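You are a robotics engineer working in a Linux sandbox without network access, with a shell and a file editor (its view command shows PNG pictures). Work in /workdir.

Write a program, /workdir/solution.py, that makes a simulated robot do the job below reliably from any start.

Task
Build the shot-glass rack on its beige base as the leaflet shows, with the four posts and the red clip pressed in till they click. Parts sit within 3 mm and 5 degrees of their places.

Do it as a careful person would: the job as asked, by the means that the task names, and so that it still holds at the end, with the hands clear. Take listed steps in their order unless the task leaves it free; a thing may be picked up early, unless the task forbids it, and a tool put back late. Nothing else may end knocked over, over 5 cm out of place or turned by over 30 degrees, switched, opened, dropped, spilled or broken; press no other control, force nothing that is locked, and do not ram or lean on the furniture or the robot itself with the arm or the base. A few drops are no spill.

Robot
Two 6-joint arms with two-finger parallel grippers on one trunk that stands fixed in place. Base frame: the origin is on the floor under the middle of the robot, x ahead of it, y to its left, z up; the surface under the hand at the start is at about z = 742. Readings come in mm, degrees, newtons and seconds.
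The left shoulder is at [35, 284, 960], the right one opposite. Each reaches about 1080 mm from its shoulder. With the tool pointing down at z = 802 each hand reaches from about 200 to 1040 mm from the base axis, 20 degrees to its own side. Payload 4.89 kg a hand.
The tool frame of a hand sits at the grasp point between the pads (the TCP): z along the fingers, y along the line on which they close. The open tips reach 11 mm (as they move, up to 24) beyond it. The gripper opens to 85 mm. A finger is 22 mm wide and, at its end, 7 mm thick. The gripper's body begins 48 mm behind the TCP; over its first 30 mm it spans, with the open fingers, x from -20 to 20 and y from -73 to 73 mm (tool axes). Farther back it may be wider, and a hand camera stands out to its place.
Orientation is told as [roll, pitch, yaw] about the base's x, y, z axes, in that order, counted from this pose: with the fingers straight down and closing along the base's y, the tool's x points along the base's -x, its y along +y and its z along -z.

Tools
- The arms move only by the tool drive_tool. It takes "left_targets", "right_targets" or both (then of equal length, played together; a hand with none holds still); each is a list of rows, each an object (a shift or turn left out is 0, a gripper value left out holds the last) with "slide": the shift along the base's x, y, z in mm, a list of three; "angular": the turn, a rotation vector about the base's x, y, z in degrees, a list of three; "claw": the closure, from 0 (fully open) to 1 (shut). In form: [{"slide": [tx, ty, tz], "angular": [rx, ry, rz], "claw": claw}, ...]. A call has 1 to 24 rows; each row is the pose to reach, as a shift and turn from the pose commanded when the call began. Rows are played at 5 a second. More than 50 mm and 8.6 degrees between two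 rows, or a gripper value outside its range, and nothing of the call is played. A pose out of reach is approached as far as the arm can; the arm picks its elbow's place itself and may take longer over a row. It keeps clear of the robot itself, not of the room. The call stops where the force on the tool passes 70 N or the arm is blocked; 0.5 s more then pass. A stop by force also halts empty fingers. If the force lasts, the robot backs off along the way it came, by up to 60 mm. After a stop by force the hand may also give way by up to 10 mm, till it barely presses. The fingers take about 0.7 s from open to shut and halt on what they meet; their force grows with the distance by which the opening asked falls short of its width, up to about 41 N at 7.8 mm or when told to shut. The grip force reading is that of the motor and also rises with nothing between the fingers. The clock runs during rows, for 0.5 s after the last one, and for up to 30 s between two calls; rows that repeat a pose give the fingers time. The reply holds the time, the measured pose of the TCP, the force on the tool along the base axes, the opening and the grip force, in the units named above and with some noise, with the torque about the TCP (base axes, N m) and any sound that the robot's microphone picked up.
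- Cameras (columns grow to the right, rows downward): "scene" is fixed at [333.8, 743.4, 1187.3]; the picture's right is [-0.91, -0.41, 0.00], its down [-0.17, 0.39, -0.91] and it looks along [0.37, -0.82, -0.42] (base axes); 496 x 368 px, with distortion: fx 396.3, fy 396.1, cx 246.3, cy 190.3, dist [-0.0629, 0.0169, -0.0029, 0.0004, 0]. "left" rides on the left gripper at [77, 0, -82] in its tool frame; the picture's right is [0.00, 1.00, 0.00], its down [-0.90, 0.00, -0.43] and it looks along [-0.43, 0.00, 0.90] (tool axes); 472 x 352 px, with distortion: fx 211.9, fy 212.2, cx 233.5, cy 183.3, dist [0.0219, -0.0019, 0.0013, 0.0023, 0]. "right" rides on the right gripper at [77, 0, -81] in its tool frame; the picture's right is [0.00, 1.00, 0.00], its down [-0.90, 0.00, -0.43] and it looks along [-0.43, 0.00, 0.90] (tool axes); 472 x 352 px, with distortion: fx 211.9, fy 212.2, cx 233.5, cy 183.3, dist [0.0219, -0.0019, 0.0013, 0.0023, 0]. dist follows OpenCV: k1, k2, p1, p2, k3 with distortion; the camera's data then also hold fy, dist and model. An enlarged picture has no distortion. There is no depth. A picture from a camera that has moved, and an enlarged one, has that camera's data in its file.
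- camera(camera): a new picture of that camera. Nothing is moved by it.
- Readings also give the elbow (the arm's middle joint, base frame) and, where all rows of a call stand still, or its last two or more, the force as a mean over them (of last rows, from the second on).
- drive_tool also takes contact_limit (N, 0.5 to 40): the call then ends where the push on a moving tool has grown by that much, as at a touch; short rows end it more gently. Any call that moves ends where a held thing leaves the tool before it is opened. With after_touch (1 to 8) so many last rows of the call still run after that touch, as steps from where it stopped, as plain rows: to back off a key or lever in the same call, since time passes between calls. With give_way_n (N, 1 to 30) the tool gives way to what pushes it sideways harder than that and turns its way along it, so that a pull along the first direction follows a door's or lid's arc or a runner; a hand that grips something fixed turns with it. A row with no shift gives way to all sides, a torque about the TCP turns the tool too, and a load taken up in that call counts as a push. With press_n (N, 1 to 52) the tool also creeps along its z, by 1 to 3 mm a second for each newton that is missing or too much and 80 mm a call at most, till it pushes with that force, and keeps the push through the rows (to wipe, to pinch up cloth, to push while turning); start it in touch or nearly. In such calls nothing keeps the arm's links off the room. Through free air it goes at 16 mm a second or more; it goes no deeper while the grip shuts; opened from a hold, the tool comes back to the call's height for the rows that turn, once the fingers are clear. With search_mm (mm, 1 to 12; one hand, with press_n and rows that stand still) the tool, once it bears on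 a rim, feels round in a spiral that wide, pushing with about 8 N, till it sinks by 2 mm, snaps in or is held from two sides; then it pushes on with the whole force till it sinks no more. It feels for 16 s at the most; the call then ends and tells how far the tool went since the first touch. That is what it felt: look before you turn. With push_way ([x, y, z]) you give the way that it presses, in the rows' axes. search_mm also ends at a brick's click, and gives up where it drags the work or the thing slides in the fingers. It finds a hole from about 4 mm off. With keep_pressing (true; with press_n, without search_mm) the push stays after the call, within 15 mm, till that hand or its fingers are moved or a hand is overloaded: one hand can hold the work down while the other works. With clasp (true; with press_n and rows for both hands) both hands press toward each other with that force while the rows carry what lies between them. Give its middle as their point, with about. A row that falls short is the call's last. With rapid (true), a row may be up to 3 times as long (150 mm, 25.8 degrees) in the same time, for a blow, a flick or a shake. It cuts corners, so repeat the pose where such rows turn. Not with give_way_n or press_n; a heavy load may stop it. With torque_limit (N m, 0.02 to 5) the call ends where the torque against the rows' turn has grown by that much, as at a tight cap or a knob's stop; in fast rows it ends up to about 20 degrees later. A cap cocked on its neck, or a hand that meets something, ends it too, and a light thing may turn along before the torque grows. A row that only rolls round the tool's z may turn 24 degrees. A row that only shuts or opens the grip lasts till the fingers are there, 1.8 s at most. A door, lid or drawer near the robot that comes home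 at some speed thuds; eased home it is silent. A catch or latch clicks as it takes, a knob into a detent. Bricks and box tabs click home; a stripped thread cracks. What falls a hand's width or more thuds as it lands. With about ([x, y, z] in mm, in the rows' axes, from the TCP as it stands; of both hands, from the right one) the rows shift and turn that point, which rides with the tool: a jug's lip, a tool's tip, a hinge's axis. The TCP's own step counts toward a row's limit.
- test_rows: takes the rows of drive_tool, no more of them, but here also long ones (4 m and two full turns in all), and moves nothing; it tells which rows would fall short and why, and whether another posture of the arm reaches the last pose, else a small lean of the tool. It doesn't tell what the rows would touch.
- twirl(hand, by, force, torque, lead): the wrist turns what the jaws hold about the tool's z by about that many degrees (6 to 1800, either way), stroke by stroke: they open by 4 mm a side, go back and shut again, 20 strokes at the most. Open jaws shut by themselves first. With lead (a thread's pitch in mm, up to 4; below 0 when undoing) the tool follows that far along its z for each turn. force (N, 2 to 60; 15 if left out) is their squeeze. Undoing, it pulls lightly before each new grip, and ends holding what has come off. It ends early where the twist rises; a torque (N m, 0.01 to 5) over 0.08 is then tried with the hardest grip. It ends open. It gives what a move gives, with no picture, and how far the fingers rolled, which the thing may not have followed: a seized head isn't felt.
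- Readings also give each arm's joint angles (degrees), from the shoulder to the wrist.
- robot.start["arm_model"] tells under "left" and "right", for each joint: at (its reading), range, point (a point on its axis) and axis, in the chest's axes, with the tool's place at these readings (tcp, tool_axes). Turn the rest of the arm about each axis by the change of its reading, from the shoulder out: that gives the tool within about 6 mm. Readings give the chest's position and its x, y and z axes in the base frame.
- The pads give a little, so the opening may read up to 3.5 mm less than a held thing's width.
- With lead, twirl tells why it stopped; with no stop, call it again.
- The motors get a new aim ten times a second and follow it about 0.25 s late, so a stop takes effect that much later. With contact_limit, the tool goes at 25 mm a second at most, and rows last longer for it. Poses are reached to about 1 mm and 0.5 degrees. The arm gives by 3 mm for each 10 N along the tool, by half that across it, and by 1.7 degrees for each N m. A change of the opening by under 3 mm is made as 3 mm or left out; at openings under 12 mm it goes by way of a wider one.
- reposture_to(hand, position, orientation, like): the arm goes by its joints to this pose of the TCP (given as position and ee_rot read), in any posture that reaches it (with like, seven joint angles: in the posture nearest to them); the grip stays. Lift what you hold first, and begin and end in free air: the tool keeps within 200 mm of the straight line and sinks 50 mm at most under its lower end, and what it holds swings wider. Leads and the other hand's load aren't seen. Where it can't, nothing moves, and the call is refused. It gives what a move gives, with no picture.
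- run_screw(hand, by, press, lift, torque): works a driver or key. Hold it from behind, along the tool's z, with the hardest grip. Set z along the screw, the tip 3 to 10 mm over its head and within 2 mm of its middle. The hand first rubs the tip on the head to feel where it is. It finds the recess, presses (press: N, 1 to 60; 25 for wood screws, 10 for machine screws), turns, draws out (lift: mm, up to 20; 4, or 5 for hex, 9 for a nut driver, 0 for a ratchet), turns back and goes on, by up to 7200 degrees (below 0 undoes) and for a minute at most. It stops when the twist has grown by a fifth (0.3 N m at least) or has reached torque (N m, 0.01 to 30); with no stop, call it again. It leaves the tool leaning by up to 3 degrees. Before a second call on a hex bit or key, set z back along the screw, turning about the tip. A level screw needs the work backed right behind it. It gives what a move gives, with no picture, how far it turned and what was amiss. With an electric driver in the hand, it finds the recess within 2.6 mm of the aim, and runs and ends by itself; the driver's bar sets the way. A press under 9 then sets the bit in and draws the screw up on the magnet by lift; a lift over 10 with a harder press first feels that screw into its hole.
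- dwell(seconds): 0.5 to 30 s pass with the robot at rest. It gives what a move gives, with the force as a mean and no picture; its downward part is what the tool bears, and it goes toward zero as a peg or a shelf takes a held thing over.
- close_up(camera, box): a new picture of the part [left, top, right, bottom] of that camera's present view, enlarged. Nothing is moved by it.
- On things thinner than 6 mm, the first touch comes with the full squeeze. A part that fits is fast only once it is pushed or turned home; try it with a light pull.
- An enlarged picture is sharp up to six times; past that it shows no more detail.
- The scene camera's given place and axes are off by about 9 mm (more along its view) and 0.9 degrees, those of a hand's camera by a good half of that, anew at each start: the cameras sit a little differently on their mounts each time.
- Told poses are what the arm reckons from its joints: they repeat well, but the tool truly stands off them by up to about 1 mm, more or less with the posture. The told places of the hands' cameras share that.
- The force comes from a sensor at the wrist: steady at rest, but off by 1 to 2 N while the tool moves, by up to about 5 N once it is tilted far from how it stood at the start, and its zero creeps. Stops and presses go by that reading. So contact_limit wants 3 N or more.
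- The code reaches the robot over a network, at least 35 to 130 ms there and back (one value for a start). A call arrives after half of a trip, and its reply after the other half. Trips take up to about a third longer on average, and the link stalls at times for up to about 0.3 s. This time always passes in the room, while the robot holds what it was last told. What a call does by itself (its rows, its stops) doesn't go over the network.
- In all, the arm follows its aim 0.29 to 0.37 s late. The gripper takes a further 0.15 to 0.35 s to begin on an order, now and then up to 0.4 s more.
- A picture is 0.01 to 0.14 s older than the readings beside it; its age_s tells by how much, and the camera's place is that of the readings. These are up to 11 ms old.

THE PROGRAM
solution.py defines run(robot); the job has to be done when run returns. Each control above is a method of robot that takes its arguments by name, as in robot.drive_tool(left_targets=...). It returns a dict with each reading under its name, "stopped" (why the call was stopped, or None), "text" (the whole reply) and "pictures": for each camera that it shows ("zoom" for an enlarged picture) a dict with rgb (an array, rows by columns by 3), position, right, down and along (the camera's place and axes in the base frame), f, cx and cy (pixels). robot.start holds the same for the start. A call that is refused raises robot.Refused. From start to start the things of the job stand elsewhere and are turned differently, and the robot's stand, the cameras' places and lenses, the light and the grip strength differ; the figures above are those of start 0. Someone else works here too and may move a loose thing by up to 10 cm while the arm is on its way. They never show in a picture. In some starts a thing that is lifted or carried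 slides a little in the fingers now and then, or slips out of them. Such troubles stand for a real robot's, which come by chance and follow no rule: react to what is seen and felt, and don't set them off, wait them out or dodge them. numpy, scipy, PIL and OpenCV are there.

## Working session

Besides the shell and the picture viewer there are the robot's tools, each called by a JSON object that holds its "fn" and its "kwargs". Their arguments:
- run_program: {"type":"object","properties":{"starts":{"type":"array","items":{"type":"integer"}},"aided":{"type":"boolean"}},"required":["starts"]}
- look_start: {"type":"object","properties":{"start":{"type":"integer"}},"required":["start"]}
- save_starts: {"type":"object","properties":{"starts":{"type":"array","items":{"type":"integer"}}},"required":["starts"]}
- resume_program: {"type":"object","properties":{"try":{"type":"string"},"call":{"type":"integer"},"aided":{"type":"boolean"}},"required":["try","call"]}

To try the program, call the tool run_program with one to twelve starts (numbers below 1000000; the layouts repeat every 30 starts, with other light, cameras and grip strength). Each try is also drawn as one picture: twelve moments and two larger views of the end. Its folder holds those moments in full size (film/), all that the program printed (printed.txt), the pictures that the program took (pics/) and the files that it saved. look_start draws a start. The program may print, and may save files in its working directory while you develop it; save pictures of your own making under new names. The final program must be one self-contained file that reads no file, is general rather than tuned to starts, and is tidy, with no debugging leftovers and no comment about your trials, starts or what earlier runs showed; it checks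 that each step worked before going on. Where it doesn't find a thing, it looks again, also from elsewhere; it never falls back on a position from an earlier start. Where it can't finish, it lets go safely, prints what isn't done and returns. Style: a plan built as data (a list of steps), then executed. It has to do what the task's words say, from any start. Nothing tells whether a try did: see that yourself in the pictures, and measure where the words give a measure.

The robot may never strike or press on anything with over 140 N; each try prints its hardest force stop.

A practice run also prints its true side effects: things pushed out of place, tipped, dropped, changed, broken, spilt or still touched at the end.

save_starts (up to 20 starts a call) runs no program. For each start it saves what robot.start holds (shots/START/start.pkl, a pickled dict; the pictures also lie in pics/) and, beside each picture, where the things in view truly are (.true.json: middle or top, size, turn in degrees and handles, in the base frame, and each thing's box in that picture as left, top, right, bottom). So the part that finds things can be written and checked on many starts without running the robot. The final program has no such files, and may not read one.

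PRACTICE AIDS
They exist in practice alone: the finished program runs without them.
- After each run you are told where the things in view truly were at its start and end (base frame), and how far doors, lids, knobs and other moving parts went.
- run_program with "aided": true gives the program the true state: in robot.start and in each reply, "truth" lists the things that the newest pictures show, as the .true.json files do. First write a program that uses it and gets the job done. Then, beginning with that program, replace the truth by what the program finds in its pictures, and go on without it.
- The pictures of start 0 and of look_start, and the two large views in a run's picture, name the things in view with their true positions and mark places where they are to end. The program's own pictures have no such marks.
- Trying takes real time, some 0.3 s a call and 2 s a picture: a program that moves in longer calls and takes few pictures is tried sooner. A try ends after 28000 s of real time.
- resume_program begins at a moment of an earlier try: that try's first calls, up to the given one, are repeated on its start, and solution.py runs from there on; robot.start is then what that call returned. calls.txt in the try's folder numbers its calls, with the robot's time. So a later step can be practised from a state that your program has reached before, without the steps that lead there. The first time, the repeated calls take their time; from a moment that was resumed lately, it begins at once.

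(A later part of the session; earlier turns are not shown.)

{"fn": "run_program", "kwargs": {"starts": [30,31,32,33,34,35,36,37,38,39]}}

```text
start 30: the program ran to its end; ended at 836 s after 456 calls; force stops 0; side effects: none; picture: runs/022_start30/film.png
truly, at the start (base frame, mm): glass rack base middle [663.0, -22.0, 762.0], turned -83.0 degrees; long divider middle [627.0, -228.0, 771.0], turned 21.0 degrees; long divider middle [651.0, -291.0, 771.0], turned 21.0 degrees; long divider middle [687.0, -386.0, 771.0], turned 21.0 degrees; short divider middle [639.0, -259.0, 771.0], turned 21.0 degrees; short divider middle [663.0, -323.0, 771.0], turned 21.0 degrees; short divider middle [675.0, -355.0, 771.0], turned 21.0 degrees; short divider middle [699.0, -418.0, 771.0], turned 21.0 degrees; long rail middle [684.0, 162.0, 749.0], turned -6.0 degrees; short rail middle [630.0, 237.0, 749.0], turned -3.0 degrees; long rail middle [716.0, 283.0, 749.0], turned 0.0 degrees; short rail middle [639.0, 341.0, 749.0], turned 1.0 degrees; corner post middle [848.0, 84.0, 783.0], turned -91.0 degrees; corner post middle [847.0, 34.0, 783.0], turned -91.0 degrees; corner post middle [855.0, 216.0, 751.0], turned 62.0 degrees; corner post middle [846.0, -66.0, 783.0], turned -91.0 degrees
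truly, at the end (base frame, mm): glass rack base middle [663.0, -19.0, 762.0], turned -83.0 degrees; long divider middle [666.0, -19.0, 772.0], turned 97.0 degrees; long divider middle [709.0, -13.0, 772.0], turned 97.0 degrees; long divider middle [622.0, -25.0, 772.0], turned 97.0 degrees; short divider middle [663.0, 3.0, 773.0], turned 7.0 degrees; short divider middle [669.0, -40.0, 773.0], turned 7.0 degrees; short divider middle [657.0, 47.0, 773.0], turned 7.0 degrees; short divider middle [674.0, -84.0, 773.0], turned 7.0 degrees; long rail middle [760.0, -7.0, 832.0], turned -83.0 degrees; short rail middle [681.0, -135.0, 831.0], turned 7.0 degrees; long rail middle [571.0, -31.0, 832.0], turned -83.0 degrees; short rail middle [651.0, 97.0, 831.0], turned 7.0 degrees; corner post middle [745.0, 109.0, 807.0], turned 37.0 degrees; corner post middle [586.0, -147.0, 807.0], turned -143.0 degrees; corner post middle [775.0, -123.0, 807.0], turned 99.0 degrees; corner post middle [557.0, 85.0, 807.0], turned -23.0 degrees

start 31: the program ran to its end; ended at 955 s after 505 calls; force stops 0; side effects: none; picture: runs/022_start31/film.png
truly, at the start (base frame, mm): glass rack base middle [548.0, -14.0, 762.0], turned -90.0 degrees; long divider middle [616.0, -225.0, 771.0], turned -14.0 degrees; long divider middle [600.0, -291.0, 771.0], turned -14.0 degrees; long divider middle [576.0, -390.0, 771.0], turned -14.0 degrees; short divider middle [608.0, -258.0, 771.0], turned -14.0 degrees; short divider middle [592.0, -324.0, 771.0], turned -14.0 degrees; short divider middle [584.0, -357.0, 771.0], turned -14.0 degrees; short divider middle [568.0, -423.0, 771.0], turned -14.0 degrees; long rail middle [626.0, 176.0, 749.0],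 turned 0.0 degrees; short rail middle [597.0, 225.0, 749.0], turned 3.0 degrees; long rail middle [613.0, 271.0, 749.0], turned -1.0 degrees; short rail middle [510.0, 324.0, 749.0], turned -5.0 degrees; corner post middle [750.0, -149.0, 751.0], turned 44.0 degrees; corner post middle [761.0, -99.0, 751.0], turned -176.0 degrees; corner post middle [765.0, 231.0, 751.0], turned 95.0 degrees; corner post middle [723.0, -43.0, 783.0], turned -81.0 degrees
truly, at the end (base frame, mm): glass rack base middle [549.0, -17.0, 762.0], turned -90.0 degrees; long divider middle [508.0, -17.0, 772.0], turned 91.0 degrees; long divider middle [596.0, -16.0, 772.0], turned 90.0 degrees; long divider middle [552.0, -17.0, 772.0], turned 90.0 degrees; short divider middle [553.0, -83.0, 773.0], turned 0.0 degrees; short divider middle [552.0, 49.0, 773.0], turned 0.0 degrees; short divider middle [553.0, -39.0, 773.0], turned 0.0 degrees; short divider middle [552.0, 5.0, 773.0], turned 1.0 degrees; long rail middle [647.0, -16.0, 832.0], turned -90.0 degrees; short rail middle [551.0, 100.0, 831.0], turned 0.0 degrees; long rail middle [457.0, -18.0, 832.0], turned -89.0 degrees; short rail middle [553.0, -134.0, 831.0], turned 1.0 degrees; corner post middle [648.0, -133.0, 807.0], turned -128.0 degrees; corner post middle [458.0, -135.0, 807.0], turned 161.0 degrees; corner post middle [646.0, 101.0, 807.0], turned 131.0 degrees; corner post middle [456.0, 99.0, 807.0], turned 60.0 degrees

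start 32: the program ran to its end; ended at 927 s after 487 calls; force stops 0; side effects: none; picture: runs/022_start32/film.png
truly, at the start (base frame, mm): glass rack base middle [554.0, 102.0, 762.0], turned -8.0 degrees; long divider middle [581.0, -59.0, 771.0], turned 2.0 degrees; long divider middle [582.0, -127.0, 771.0], turned 2.0 degrees; long divider middle [585.0, -229.0, 771.0], turned 2.0 degrees; short divider middle [582.0, -93.0, 771.0], turned 2.0 degrees; short divider middle [583.0, -161.0, 771.0], turned 2.0 degrees; short divider middle [584.0, -195.0, 771.0], turned 2.0 degrees; short divider middle [586.0, -263.0, 771.0], turned 2.0 degrees; long rail middle [543.0, 319.0, 749.0], turned -2.0 degrees; short rail middle [605.0, 373.0, 749.0], turned 0.0 degrees; long rail middle [586.0, 420.0, 749.0], turned 2.0 degrees; short rail middle [682.0, 469.0, 749.0], turned 0.0 degrees; corner post middle [788.0, 291.0, 751.0], turned 25.0 degrees; corner post middle [638.0, 257.0, 751.0], turned -1.0 degrees; corner post middle [758.0, -65.0, 751.0], turned 126.0 degrees; corner post middle [813.0, 402.0, 750.0], turned -10.0 degrees
truly, at the end (base frame, mm): glass rack base middle [554.0, 102.0, 762.0], turned -8.0 degrees; long divider middle [554.0, 105.0, 772.0], turned -8.0 degrees; long divider middle [560.0, 148.0, 772.0], turned -8.0 degrees; long divider middle [548.0, 61.0, 772.0], turned -8.0 degrees; short divider middle [620.0, 96.0, 773.0], turned 82.0 degrees; short divider middle [489.0, 114.0, 773.0], turned 82.0 degrees; short divider middle [576.0, 102.0, 773.0], turned 82.0 degrees; short divider middle [532.0, 108.0, 773.0], turned 82.0 degrees; long rail middle [568.0, 199.0, 832.0], turned -8.0 degrees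; short rail middle [671.0, 88.0, 831.0], turned 82.0 degrees; long rail middle [541.0, 10.0, 832.0], turned -8.0 degrees; short rail middle [438.0, 122.0, 831.0], turned 82.0 degrees; corner post middle [683.0, 182.0, 807.0], turned 40.0 degrees; corner post middle [425.0, 27.0, 807.0], turned -69.0 degrees; corner post middle [452.0, 215.0, 807.0], turned 37.0 degrees; corner post middle [657.0, -6.0, 807.0], turned 98.0 degrees

start 33: the program ran to its end; ended at 974 s after 520 calls; force stops 0; side effects: none; picture: runs/022_start33/film.png
truly, at the start (base frame, mm): glass rack base middle [565.0, 3.0, 762.0], turned -85.0 degrees; long divider middle [502.0, -236.0, 771.0], turned 35.0 degrees; long divider middle [540.0, -292.0, 771.0], turned 35.0 degrees; long divider middle [598.0, -376.0, 771.0], turned 35.0 degrees; short divider middle [521.0, -264.0, 771.0], turned 35.0 degrees; short divider middle [560.0, -320.0, 771.0], turned 35.0 degrees; short divider middle [579.0, -348.0, 771.0], turned 35.0 degrees; short divider middle [618.0, -404.0, 771.0], turned 35.0 degrees; long rail middle [565.0, 173.0, 749.0], turned 179.0 degrees; short rail middle [605.0, 223.0, 749.0], turned 0.0 degrees; long rail middle [579.0, 267.0, 749.0], turned 2.0 degrees; short rail middle [576.0, 328.0, 749.0], turned -6.0 degrees; corner post middle [733.0, 214.0, 751.0], turned -100.0 degrees; corner post middle [749.0, 54.0, 783.0], turned -94.0 degrees; corner post middle [745.0, 4.0, 783.0], turned -94.0 degrees; corner post middle [744.0, -86.0, 751.0], turned 170.0 degrees
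truly, at the end (base frame, mm): glass rack base middle [566.0, 4.0, 762.0], turned -85.0 degrees; long divider middle [569.0, 5.0, 772.0], turned 95.0 degrees; long divider middle [613.0, 8.0, 772.0], turned 95.0 degrees; long divider middle [525.0, 0.0, 773.0], turned 95.0 degrees; short divider middle [567.0, 27.0, 773.0], turned 5.0 degrees; short divider middle [571.0, -18.0, 773.0], turned 5.0 degrees; short divider middle [563.0, 70.0, 773.0], turned 5.0 degrees; short divider middle [575.0, -61.0, 773.0], turned 5.0 degrees; long rail middle [664.0, 13.0, 832.0], turned 95.0 degrees; short rail middle [559.0, 121.0, 831.0], turned 5.0 degrees; long rail middle [474.0, -4.0, 832.0], turned -85.0 degrees; short rail middle [579.0, -112.0, 831.0], turned 5.0 degrees; corner post middle [674.0, -104.0, 807.0], turned 174.0 degrees; corner post middle [485.0, -121.0, 807.0], turned 124.0 degrees; corner post middle [653.0, 129.0, 807.0], turned -87.0 degrees; corner post middle [464.0, 112.0, 807.0], turned 156.0 degrees

start 34: the program ran to its end; ended at 881 s after 471 calls; force stops 0; side effects: none; picture: runs/022_start34/film.png
truly, at the start (base frame, mm): glass rack base middle [593.0, 102.0, 762.0], turned 17.0 degrees; long divider middle [692.0, -136.0, 771.0], turned 21.0 degrees; long divider middle [716.0, -200.0, 771.0], turned 21.0 degrees; long divider middle [752.0, -295.0, 771.0], turned 21.0 degrees; short divider middle [704.0, -168.0, 771.0], turned 21.0 degrees; short divider middle [728.0, -232.0, 771.0], turned 21.0 degrees; short divider middle [740.0, -264.0, 771.0], turned 21.0 degrees; short divider middle [764.0, -327.0, 771.0], turned 21.0 degrees; long rail middle [715.0, 271.0, 749.0], turned 0.0 degrees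; short rail middle [653.0, 318.0, 749.0], turned 3.0 degrees; long rail middle [682.0, 382.0, 749.0], turned 0.0 degrees; short rail middle [705.0, 435.0, 749.0], turned 179.0 degrees; corner post middle [792.0, 208.0, 751.0], turned 85.0 degrees; corner post middle [854.0, 165.0, 783.0], turned -89.0 degrees; corner post middle [855.0, 115.0, 783.0], turned -89.0 degrees; corner post middle [788.0, 100.0, 751.0], turned 73.0 degrees
truly, at the end (base frame, mm): glass rack base middle [594.0, 103.0, 762.0], turned 17.0 degrees; long divider middle [593.0, 106.0, 772.0], turned 17.0 degrees; long divider middle [580.0, 148.0, 772.0], turned 17.0 degrees; long divider middle [606.0, 64.0, 772.0], turned 17.0 degrees; short divider middle [572.0, 99.0, 773.0], turned -73.0 degrees; short divider middle [614.0, 112.0, 773.0], turned 107.0 degrees; short divider middle [530.0, 86.0, 773.0], turned 107.0 degrees; short divider middle [656.0, 125.0, 773.0], turned 107.0 degrees; long rail middle [565.0, 197.0, 832.0], turned 17.0 degrees; short rail middle [705.0, 141.0, 831.0], turned -73.0 degrees; long rail middle [621.0, 15.0, 832.0], turned 17.0 degrees; short rail middle [481.0, 72.0, 831.0], turned 107.0 degrees; corner post middle [677.0, 231.0, 807.0], turned 136.0 degrees; corner post middle [453.0, 162.0, 807.0], turned 79.0 degrees; corner post middle [733.0, 49.0, 807.0], turned -133.0 degrees; corner post middle [509.0, -19.0, 807.0], turned -55.0 degrees

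start 35: the program ran to its end; ended at 1089 s after 584 calls; force stops 0; side effects: none; picture: runs/022_start35/film.png
truly, at the start (base frame, mm): glass rack base middle [618.0, -98.0, 762.0], turned 91.0 degrees; long divider middle [661.0, -276.0, 771.0], turned 10.0 degrees; long divider middle [673.0, -343.0, 771.0], turned 10.0 degrees; long divider middle [691.0, -444.0, 771.0], turned 10.0 degrees; short divider middle [667.0, -310.0, 771.0], turned 10.0 degrees; short divider middle [679.0, -377.0, 771.0], turned 10.0 degrees; short divider middle [685.0, -410.0, 771.0], turned 10.0 degrees; short divider middle [697.0, -477.0, 771.0], turned 10.0 degrees; long rail middle [678.0, 104.0, 749.0], turned 1.0 degrees; short rail middle [685.0, 180.0, 749.0], turned -1.0 degrees; long rail middle [709.0, 231.0, 749.0], turned 0.0 degrees; short rail middle [747.0, 287.0, 749.0], turned -2.0 degrees; corner post middle [893.0, 185.0, 751.0], turned -126.0 degrees; corner post middle [774.0, 1.0, 783.0], turned -88.0 degrees; corner post middle [776.0, -49.0, 783.0], turned -88.0 degrees; corner post middle [841.0, -161.0, 751.0], turned 112.0 degrees
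truly, at the end (base frame, mm): glass rack base middle [620.0, -94.0, 762.0], turned 91.0 degrees; long divider middle [617.0, -94.0, 772.0], turned 91.0 degrees; long divider middle [573.0, -95.0, 772.0], turned 91.0 degrees; long divider middle [661.0, -94.0, 772.0], turned 91.0 degrees; short divider middle [617.0, -116.0, 773.0], turned 1.0 degrees; short divider middle [617.0, -72.0, 773.0], turned 1.0 degrees; short divider middle [617.0, -160.0, 773.0], turned 1.0 degrees; short divider middle [616.0, -28.0, 773.0], turned 0.0 degrees; long rail middle [712.0, -93.0, 832.0], turned -90.0 degrees; short rail middle [615.0, 23.0, 831.0], turned 0.0 degrees; long rail middle [521.0, -95.0, 832.0], turned -89.0 degrees; short rail middle [618.0, -211.0, 831.0], turned 1.0 degrees; corner post middle [711.0, 24.0, 807.0], turned 113.0 degrees; corner post middle [713.0, -210.0, 807.0], turned -119.0 degrees; corner post middle [523.0, -212.0, 807.0], turned 120.0 degrees; corner post middle [521.0, 22.0, 807.0], turned 31.0 degrees

start 36: the program ran to its end; ended at 989 s after 502 calls; force stops 0; side effects: none; picture: runs/022_start36/film.png
truly, at the start (base frame, mm): glass rack base middle [580.0, 4.0, 762.0], turned -94.0 degrees; long divider middle [526.0, -186.0, 771.0], turned -1.0 degrees; long divider middle [524.0, -254.0, 771.0], turned -1.0 degrees; long divider middle [522.0, -356.0, 771.0], turned -1.0 degrees; short divider middle [525.0, -220.0, 771.0], turned -1.0 degrees; short divider middle [524.0, -288.0, 771.0], turned -1.0 degrees; short divider middle [523.0, -322.0, 771.0], turned -1.0 degrees; short divider middle [521.0, -390.0, 771.0], turned -1.0 degrees; long rail middle [615.0, 171.0, 749.0], turned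 0.0 degrees; short rail middle [621.0, 223.0, 749.0], turned 1.0 degrees; long rail middle [705.0, 267.0, 749.0], turned -2.0 degrees; short rail middle [675.0, 356.0, 749.0], turned 8.0 degrees; corner post middle [741.0, 139.0, 751.0], turned -13.0 degrees; corner post middle [743.0, 50.0, 783.0], turned -90.0 degrees; corner post middle [745.0, -305.0, 751.0], turned 62.0 degrees; corner post middle [743.0, -50.0, 783.0], turned -90.0 degrees
truly, at the end (base frame, mm): glass rack base middle [582.0, 5.0, 762.0], turned -93.0 degrees; long divider middle [585.0, 5.0, 772.0], turned 87.0 degrees; long divider middle [541.0, 7.0, 772.0], turned 87.0 degrees; long divider middle [629.0, 2.0, 772.0], turned 87.0 degrees; short divider middle [581.0, -61.0, 773.0], turned -3.0 degrees; short divider middle [584.0, -17.0, 773.0], turned -3.0 degrees; short divider middle [586.0, 26.0, 773.0], turned -3.0 degrees; short divider middle [589.0, 71.0, 773.0], turned -3.0 degrees; long rail middle [680.0, -1.0, 832.0], turned -93.0 degrees; short rail middle [578.0, -113.0, 831.0], turned -3.0 degrees; long rail middle [490.0, 10.0, 832.0], turned -93.0 degrees; short rail middle [591.0, 121.0, 831.0], turned -3.0 degrees; corner post middle [497.0, 127.0, 807.0], turned -146.0 degrees; corner post middle [686.0, 116.0, 807.0], turned -94.0 degrees; corner post middle [673.0, -118.0, 807.0], turned -123.0 degrees; corner post middle [483.0, -107.0, 807.0], turned 116.0 degrees

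start 37: the program ran to its end; ended at 1588 s after 688 calls; force stops 0; side effects: none; picture: runs/022_start37/film.png
truly, at the start (base frame, mm): glass rack base middle [574.0, 13.0, 762.0], turned -90.0 degrees; long divider middle [544.0, -185.0, 771.0], turned 10.0 degrees; long divider middle [556.0, -252.0, 771.0], turned 10.0 degrees; long divider middle [574.0, -353.0, 771.0], turned 10.0 degrees; short divider middle [550.0, -219.0, 771.0], turned 10.0 degrees; short divider middle [562.0, -286.0, 771.0], turned 10.0 degrees; short divider middle [568.0, -319.0, 771.0], turned 10.0 degrees; short divider middle [580.0, -386.0, 771.0], turned 10.0 degrees; long rail middle [615.0, 171.0, 749.0], turned 0.0 degrees; short rail middle [580.0, 231.0, 749.0], turned 3.0 degrees; long rail middle [615.0, 275.0, 749.0], turned 0.0 degrees; short rail middle [503.0, 331.0, 749.0], turned 178.0 degrees; corner post middle [830.0, 260.0, 750.0], turned 23.0 degrees; corner post middle [750.0, -116.0, 751.0], turned -69.0 degrees; corner post middle [747.0, 7.0, 783.0], turned -82.0 degrees; corner post middle [741.0, -349.0, 751.0], turned 3.0 degrees
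truly, at the end (base frame, mm): glass rack base middle [573.0, 14.0, 762.0], turned -90.0 degrees; long divider middle [532.0, 14.0, 772.0], turned 90.0 degrees; long divider middle [576.0, 14.0, 772.0], turned 90.0 degrees; long divider middle [620.0, 14.0, 772.0], turned 90.0 degrees; short divider middle [576.0, -8.0, 773.0], turned 0.0 degrees; short divider middle [576.0, 37.0, 773.0], turned 0.0 degrees; short divider middle [576.0, -52.0, 773.0], turned 0.0 degrees; short divider middle [576.0, 80.0, 773.0], turned 0.0 degrees; long rail middle [615.0, 171.0, 749.0], turned 0.0 degrees; short rail middle [580.0, 231.0, 749.0], turned 3.0 degrees; long rail middle [615.0, 275.0, 749.0], turned 0.0 degrees; short rail middle [503.0, 331.0, 749.0], turned 178.0 degrees; corner post middle [830.0, 260.0, 750.0], turned 23.0 degrees; corner post middle [750.0, -116.0, 751.0], turned -69.0 degrees; corner post middle [747.0, 7.0, 783.0], turned -82.0 degrees; corner post middle [741.0, -349.0, 751.0], turned 3.0 degrees
Stopped because no clip is found that the hands can take to its seat. Not fitted: clip, post, post, post, post, long rail, long rail, short rail, short rail

start 38: the program ran to its end; ended at 873 s after 458 calls; force stops 0; side effects: none; picture: runs/022_start38/film.png
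truly, at the start (base frame, mm): glass rack base middle [573.0, 78.0, 762.0], turned -87.0 degrees; long divider middle [519.0, -109.0, 771.0], turned 4.0 degrees; long divider middle [523.0, -176.0, 771.0], turned 4.0 degrees; long divider middle [529.0, -278.0, 771.0], turned 4.0 degrees; short divider middle [521.0, -143.0, 771.0], turned 4.0 degrees; short divider middle [525.0, -210.0, 771.0], turned 4.0 degrees; short divider middle [527.0, -244.0, 771.0], turned 4.0 degrees; short divider middle [532.0, -312.0, 771.0], turned 4.0 degrees; long rail middle [562.0, 249.0, 749.0], turned 1.0 degrees; short rail middle [592.0, 313.0, 749.0], turned 2.0 degrees; long rail middle [673.0, 365.0, 749.0], turned -1.0 degrees; short rail middle [761.0, 457.0, 749.0], turned 175.0 degrees; corner post middle [743.0, 200.0, 783.0], turned -90.0 degrees; corner post middle [743.0, 150.0, 783.0], turned -90.0 degrees; corner post middle [735.0, -78.0, 751.0], turned 116.0 degrees; corner post middle [753.0, 253.0, 751.0], turned -14.0 degrees
truly, at the end (base frame, mm): glass rack base middle [573.0, 79.0, 762.0], turned -87.0 degrees; long divider middle [576.0, 80.0, 772.0], turned 93.0 degrees; long divider middle [532.0, 77.0, 772.0], turned 93.0 degrees; long divider middle [620.0, 82.0, 772.0], turned 93.0 degrees; short divider middle [580.0, 14.0, 773.0], turned 3.0 degrees; short divider middle [573.0, 145.0, 773.0], turned 3.0 degrees; short divider middle [575.0, 101.0, 773.0], turned 3.0 degrees; short divider middle [578.0, 57.0, 773.0], turned 3.0 degrees; long rail middle [671.0, 85.0, 832.0], turned -87.0 degrees; short rail middle [583.0, -38.0, 831.0], turned 3.0 degrees; long rail middle [481.0, 74.0, 832.0], turned -87.0 degrees; short rail middle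 [569.0, 196.0, 831.0], turned 3.0 degrees; corner post middle [488.0, -43.0, 807.0], turned -177.0 degrees; corner post middle [664.0, 201.0, 807.0], turned -56.0 degrees; corner post middle [475.0, 191.0, 807.0], turned 32.0 degrees; corner post middle [678.0, -32.0, 807.0], turned 96.0 degrees

start 39: the program ran to its end; ended at 837 s after 474 calls; force stops 0; side effects: none; picture: runs/022_start39/film.png
truly, at the start (base frame, mm): glass rack base middle [556.0, -10.0, 762.0], turned -96.0 degrees; long divider middle [502.0, -207.0, 771.0], turned 10.0 degrees; long divider middle [513.0, -274.0, 771.0], turned 10.0 degrees; long divider middle [530.0, -374.0, 771.0], turned 10.0 degrees; short divider middle [508.0, -240.0, 771.0], turned 10.0 degrees; short divider middle [519.0, -307.0, 771.0], turned 10.0 degrees; short divider middle [525.0, -341.0, 771.0], turned 10.0 degrees; short divider middle [536.0, -408.0, 771.0], turned 10.0 degrees; long rail middle [575.0, 172.0, 749.0], turned -5.0 degrees; short rail middle [600.0, 227.0, 749.0], turned 0.0 degrees; long rail middle [749.0, 267.0, 749.0], turned 1.0 degrees; short rail middle [675.0, 336.0, 749.0], turned -2.0 degrees; corner post middle [751.0, 185.0, 751.0], turned -172.0 degrees; corner post middle [680.0, -199.0, 751.0], turned -131.0 degrees; corner post middle [674.0, -300.0, 751.0], turned 115.0 degrees; corner post middle [743.0, -50.0, 783.0], turned -90.0 degrees
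truly, at the end (base frame, mm): glass rack base middle [558.0, -9.0, 762.0], turned -96.0 degrees; long divider middle [561.0, -9.0, 772.0], turned 84.0 degrees; long divider middle [605.0, -13.0, 772.0], turned 84.0 degrees; long divider middle [517.0, -5.0, 772.0], turned 84.0 degrees; short divider middle [563.0, 12.0, 773.0], turned -6.0 degrees; short divider middle [559.0, -31.0, 773.0], turned -6.0 degrees; short divider middle [568.0, 57.0, 773.0], turned -5.0 degrees; short divider middle [554.0, -75.0, 773.0], turned -6.0 degrees; long rail middle [656.0, -19.0, 832.0], turned -96.0 degrees; short rail middle [549.0, -126.0, 831.0], turned -6.0 degrees; long rail middle [466.0, 0.0, 832.0], turned -96.0 degrees; short rail middle [573.0, 107.0, 831.0], turned -6.0 degrees; corner post middle [455.0, -116.0, 807.0], turned -36.0 degrees; corner post middle [478.0, 117.0, 807.0], turned 22.0 degrees; corner post middle [644.0, -135.0, 807.0], turned -126.0 degrees; corner post middle [667.0, 98.0, 807.0], turned -96.0 degrees
```

```bash
cd /workdir; ls runs/022_start37 runs/022_start37/film; ls runs/022_start37/pics | wc -l; ls runs/022_start37/pics | head -5; grep -c . runs/022_start37/calls.txt
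```

```text
runs/022_start37:
calls.txt
film
film.png
pics
printed.txt
solution.py

runs/022_start37/film:
00_0s.png
01_44s.png
02_111s.png
03_178s.png
04_247s.png
05_340s.png
06_499s.png
07_699s.png
08_945s.png
09_1173s.png
10_1375s.png
11_1588s.png
672
000_left.json
000_left.png
000_right.json
000_right.png
000_scene.json
688
```

View /workdir/runs/022_start37/film.png

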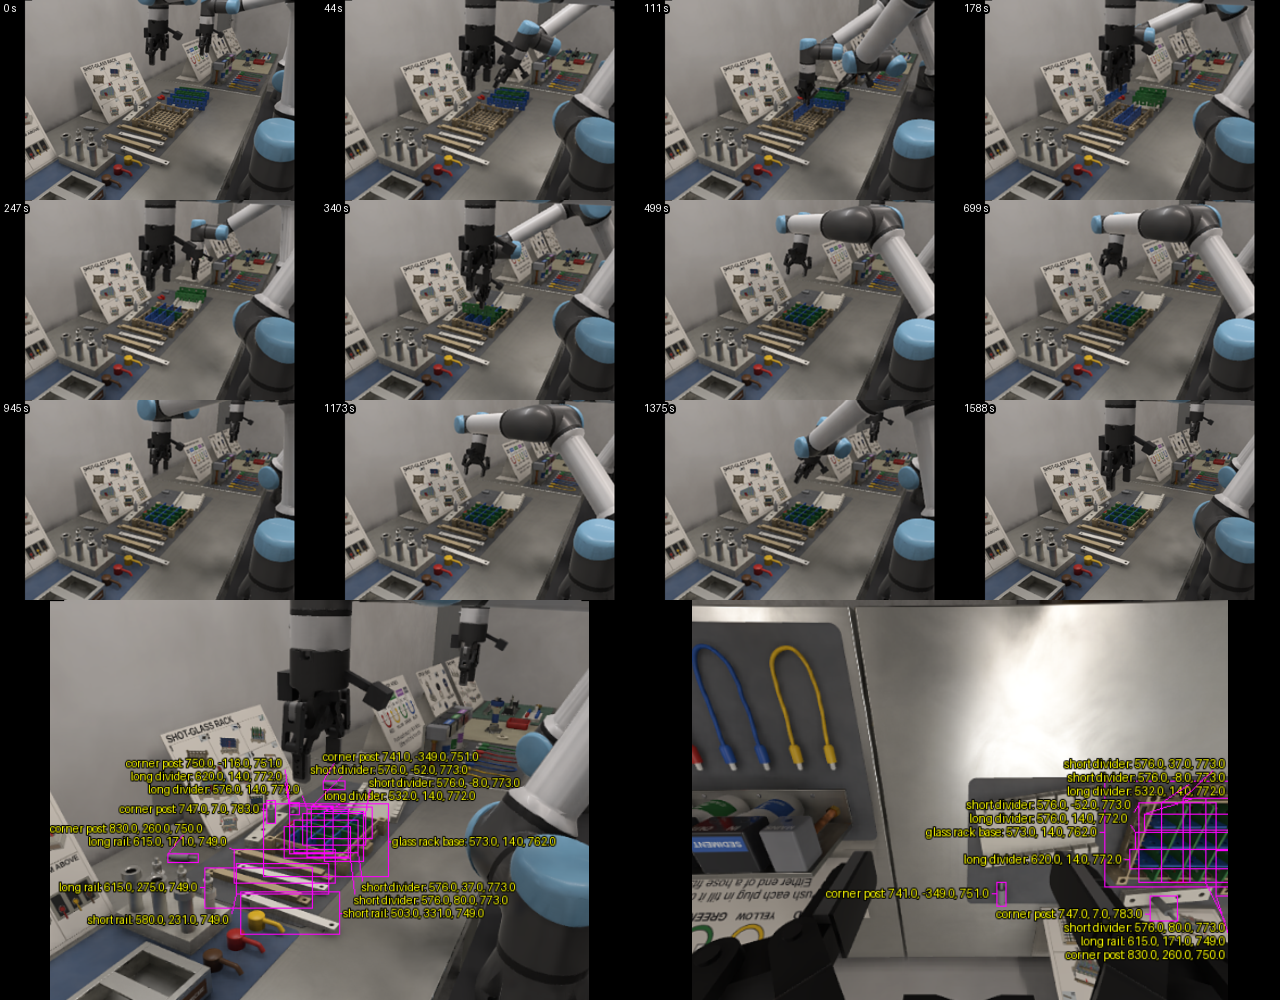

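```bash
cd /workdir; ls runs/ | tail -15; ls runs/022_start37 runs/022_start37/film; cat runs/022_start37/printed.txt | head -30; md5sum solution.py backup/solution_022.py
```

```text
019_start3
019_start7
019_start9
020_start7
021_start7
022_start30
022_start31
022_start32
022_start33
022_start34
022_start35
022_start36
022_start37
022_start38
022_start39
runs/022_start37:
calls.txt
film
film.png
pics
printed.txt
solution.py

runs/022_start37/film:
00_0s.png
01_44s.png
02_111s.png
03_178s.png
04_247s.png
05_340s.png
06_499s.png
07_699s.png
08_945s.png
09_1173s.png
10_1375s.png
11_1588s.png
Stopped because no clip is found that the hands can take to its seat. Not fitted: clip, post, post, post, post, long rail, long rail, short rail, short rail
19b5ab82e0fa8a32bbf65d4dfc771e5d  solution.py
19b5ab82e0fa8a32bbf65d4dfc771e5d  backup/solution_022.py
```

```bash
cd /workdir; sed -n 1,400p runs/022_start37/calls.txt | cut -c1-170 | awk 'NR>=170 && NR<=300'
```

```text
170 305.9 s drive_tool
171 309.8 s drive_tool
172 311.4 s drive_tool
173 312.6 s drive_tool
174 312.7 s camera
175 312.7 s close_up
176 318.4 s drive_tool
177 319.6 s drive_tool
178 320.8 s drive_tool
179 323.3 s drive_tool
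180 325.7 s drive_tool
181 325.7 s close_up
182 326.8 s drive_tool
183 330.2 s drive_tool
184 331.8 s drive_tool
185 333.1 s drive_tool
186 334.1 s drive_tool
187 337.1 s drive_tool
188 339.8 s drive_tool
189 343.4 s drive_tool
190 343.5 s camera
191 343.5 s close_up
192 347.5 s drive_tool
193 347.5 s camera
194 347.6 s close_up
195 349.0 s drive_tool
196 352.9 s drive_tool
197 354.5 s drive_tool
198 355.7 s drive_tool
199 355.8 s camera
200 355.8 s close_up
201 361.0 s drive_tool
202 362.6 s drive_tool
203 363.8 s drive_tool
204 366.4 s drive_tool
205 370.3 s drive_tool
206 370.3 s close_up
207 371.4 s drive_tool
208 374.6 s drive_tool
209 376.2 s drive_tool
210 377.4 s drive_tool
211 378.6 s drive_tool
212 381.3 s drive_tool
213 383.1 s drive_tool
214 385.6 s drive_tool
215 385.6 s close_up
216 385.7 s close_up
217 387.0 s drive_tool
218 390.2 s drive_tool
219 391.6 s drive_tool
220 393.1 s drive_tool
221 394.3 s drive_tool
222 397.9 s drive_tool
223 401.4 s drive_tool
224 405.3 s drive_tool
225 408.3 s drive_tool
226 408.4 s camera
227 408.4 s close_up
228 409.8 s drive_tool
229 411.6 s drive_tool
230 413.0 s drive_tool
231 414.2 s drive_tool
232 414.3 s close_up
233 414.3 s close_up
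234 417.8 s drive_tool
235 419.5 s drive_tool
236 420.7 s drive_tool
237 425.0 s drive_tool
238 426.8 s drive_tool
239 429.5 s drive_tool
240 429.5 s camera
241 429.6 s close_up
242 429.6 s camera
243 429.7 s close_up
244 431.8 s drive_tool
245 431.9 s camera
246 431.9 s close_up
247 432.0 s camera
248 432.1 s close_up
249 434.1 s drive_tool
250 434.2 s camera
251 434.2 s close_up
252 434.3 s camera
253 434.3 s close_up
254 436.5 s drive_tool
255 436.6 s camera
256 436.6 s close_up
257 436.7 s camera
258 436.8 s close_up
259 457.5 s drive_tool
260 461.2 s drive_tool
261 461.2 s close_up
262 464.7 s drive_tool
263 464.8 s close_up
264 467.6 s drive_tool
265 467.7 s close_up
266 470.9 s drive_tool
267 498.9 s drive_tool
268 498.9 s close_up
269 502.4 s drive_tool
270 502.5 s close_up
271 505.4 s drive_tool
272 505.4 s close_up
273 508.7 s drive_tool
274 523.9 s drive_tool
275 524.9 s drive_tool
276 527.0 s drive_tool
277 527.0 s camera
278 527.1 s close_up
279 527.1 s camera
280 527.2 s close_up
281 529.4 s drive_tool
282 529.5 s camera
283 529.5 s close_up
284 529.6 s camera
285 529.6 s close_up
286 531.7 s drive_tool
287 531.7 s camera
288 531.8 s close_up
289 531.9 s camera
290 531.9 s close_up
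291 534.1 s drive_tool
292 534.2 s camera
293 534.2 s close_up
294 534.3 s camera
295 534.4 s close_up
296 555.8 s drive_tool
297 559.0 s drive_tool
298 559.1 s close_up
299 562.5 s drive_tool
300 562.6 s close_up
```

```bash
cd /workdir; ls runs/022_start37/pics/*.png | sed 's/.*\///' | awk -F_ '$1>=190 && $1<=262' | tr '\n' ' '; cat dev/m.py; wc -l src/*; cat src/g_plan.py
```

```text
198_right.png 199_zoom.png 204_right.png 205_zoom.png 212_zoom.png 222_right.png 223_zoom.png 225_right.png 226_zoom.png 231_right.png 232_zoom.png 239_zoom.png 249_zoom.png 250_zoom.png 261_left.png 262_zoom.png import sys,cv2,numpy as np
sys.path.insert(0,'/workdir/dev')
from mont import mont
# usage: m.py out cols scale rot files...
out,cols,sc,rot=sys.argv[1],int(sys.argv[2]),float(sys.argv[3]),int(sys.argv[4])
ims=[]
for f in sys.argv[5:]:
    i=cv2.imread(f)
    if rot: i=cv2.rotate(i,cv2.ROTATE_180)
    i=cv2.resize(i,None,fx=sc,fy=sc,interpolation=cv2.INTER_CUBIC)
    cv2.putText(i,f.split('/')[-1][:-4],(4,14),0,0.5,(0,255,255),1)
    ims.append(i)
cv2.imwrite(out,mont(ims,cols))
   62 src/a_geometry.py
  323 src/b_shapes.py
  538 src/c_vision.py
  188 src/d_arms.py
  272 src/e_grasps.py
  419 src/f_builder.py
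   21 src/g_plan.py
 1823 total
# ---------------------------------------------------------------- the plan

# The seat is in the base's frame; depth is how far the part slides into it.
Step = namedtuple("Step", "kind seat depth clicks")
PLAN = [
    *(Step("long divider", pose((0, y, 6)), 36, False) for y in (0, 44, -44)),
    *(Step("short divider", pose((x, 0, 6), (0, 0, 90)), 50, False) for x in (-22, 22, -66, 66)),
    Step("clip", pose((0, -102, 20)), 13, True),
    *(Step("post", pose((x, y, 30)), 12, True) for x, y in CORNERS),
    *(Step("long rail", pose((0, y, 82)), 19, False) for y in (95.2, -95.2)),
    *(Step("short rail", pose((x, 0, 82), (0, 0, 90)), 19, False) for x in (117.4, -117.4)),
]


def run(robot):
    builder = Builder(robot)
    undone = list(itertools.dropwhile(builder.carry_out, PLAN))
    if undone:
        print(f"Stopped because {builder.trouble}. Not fitted:", ", ".join(step.kind for step in undone))
    if not builder.finish():
        print(f"The hands are not clear, because {builder.trouble}.")
```

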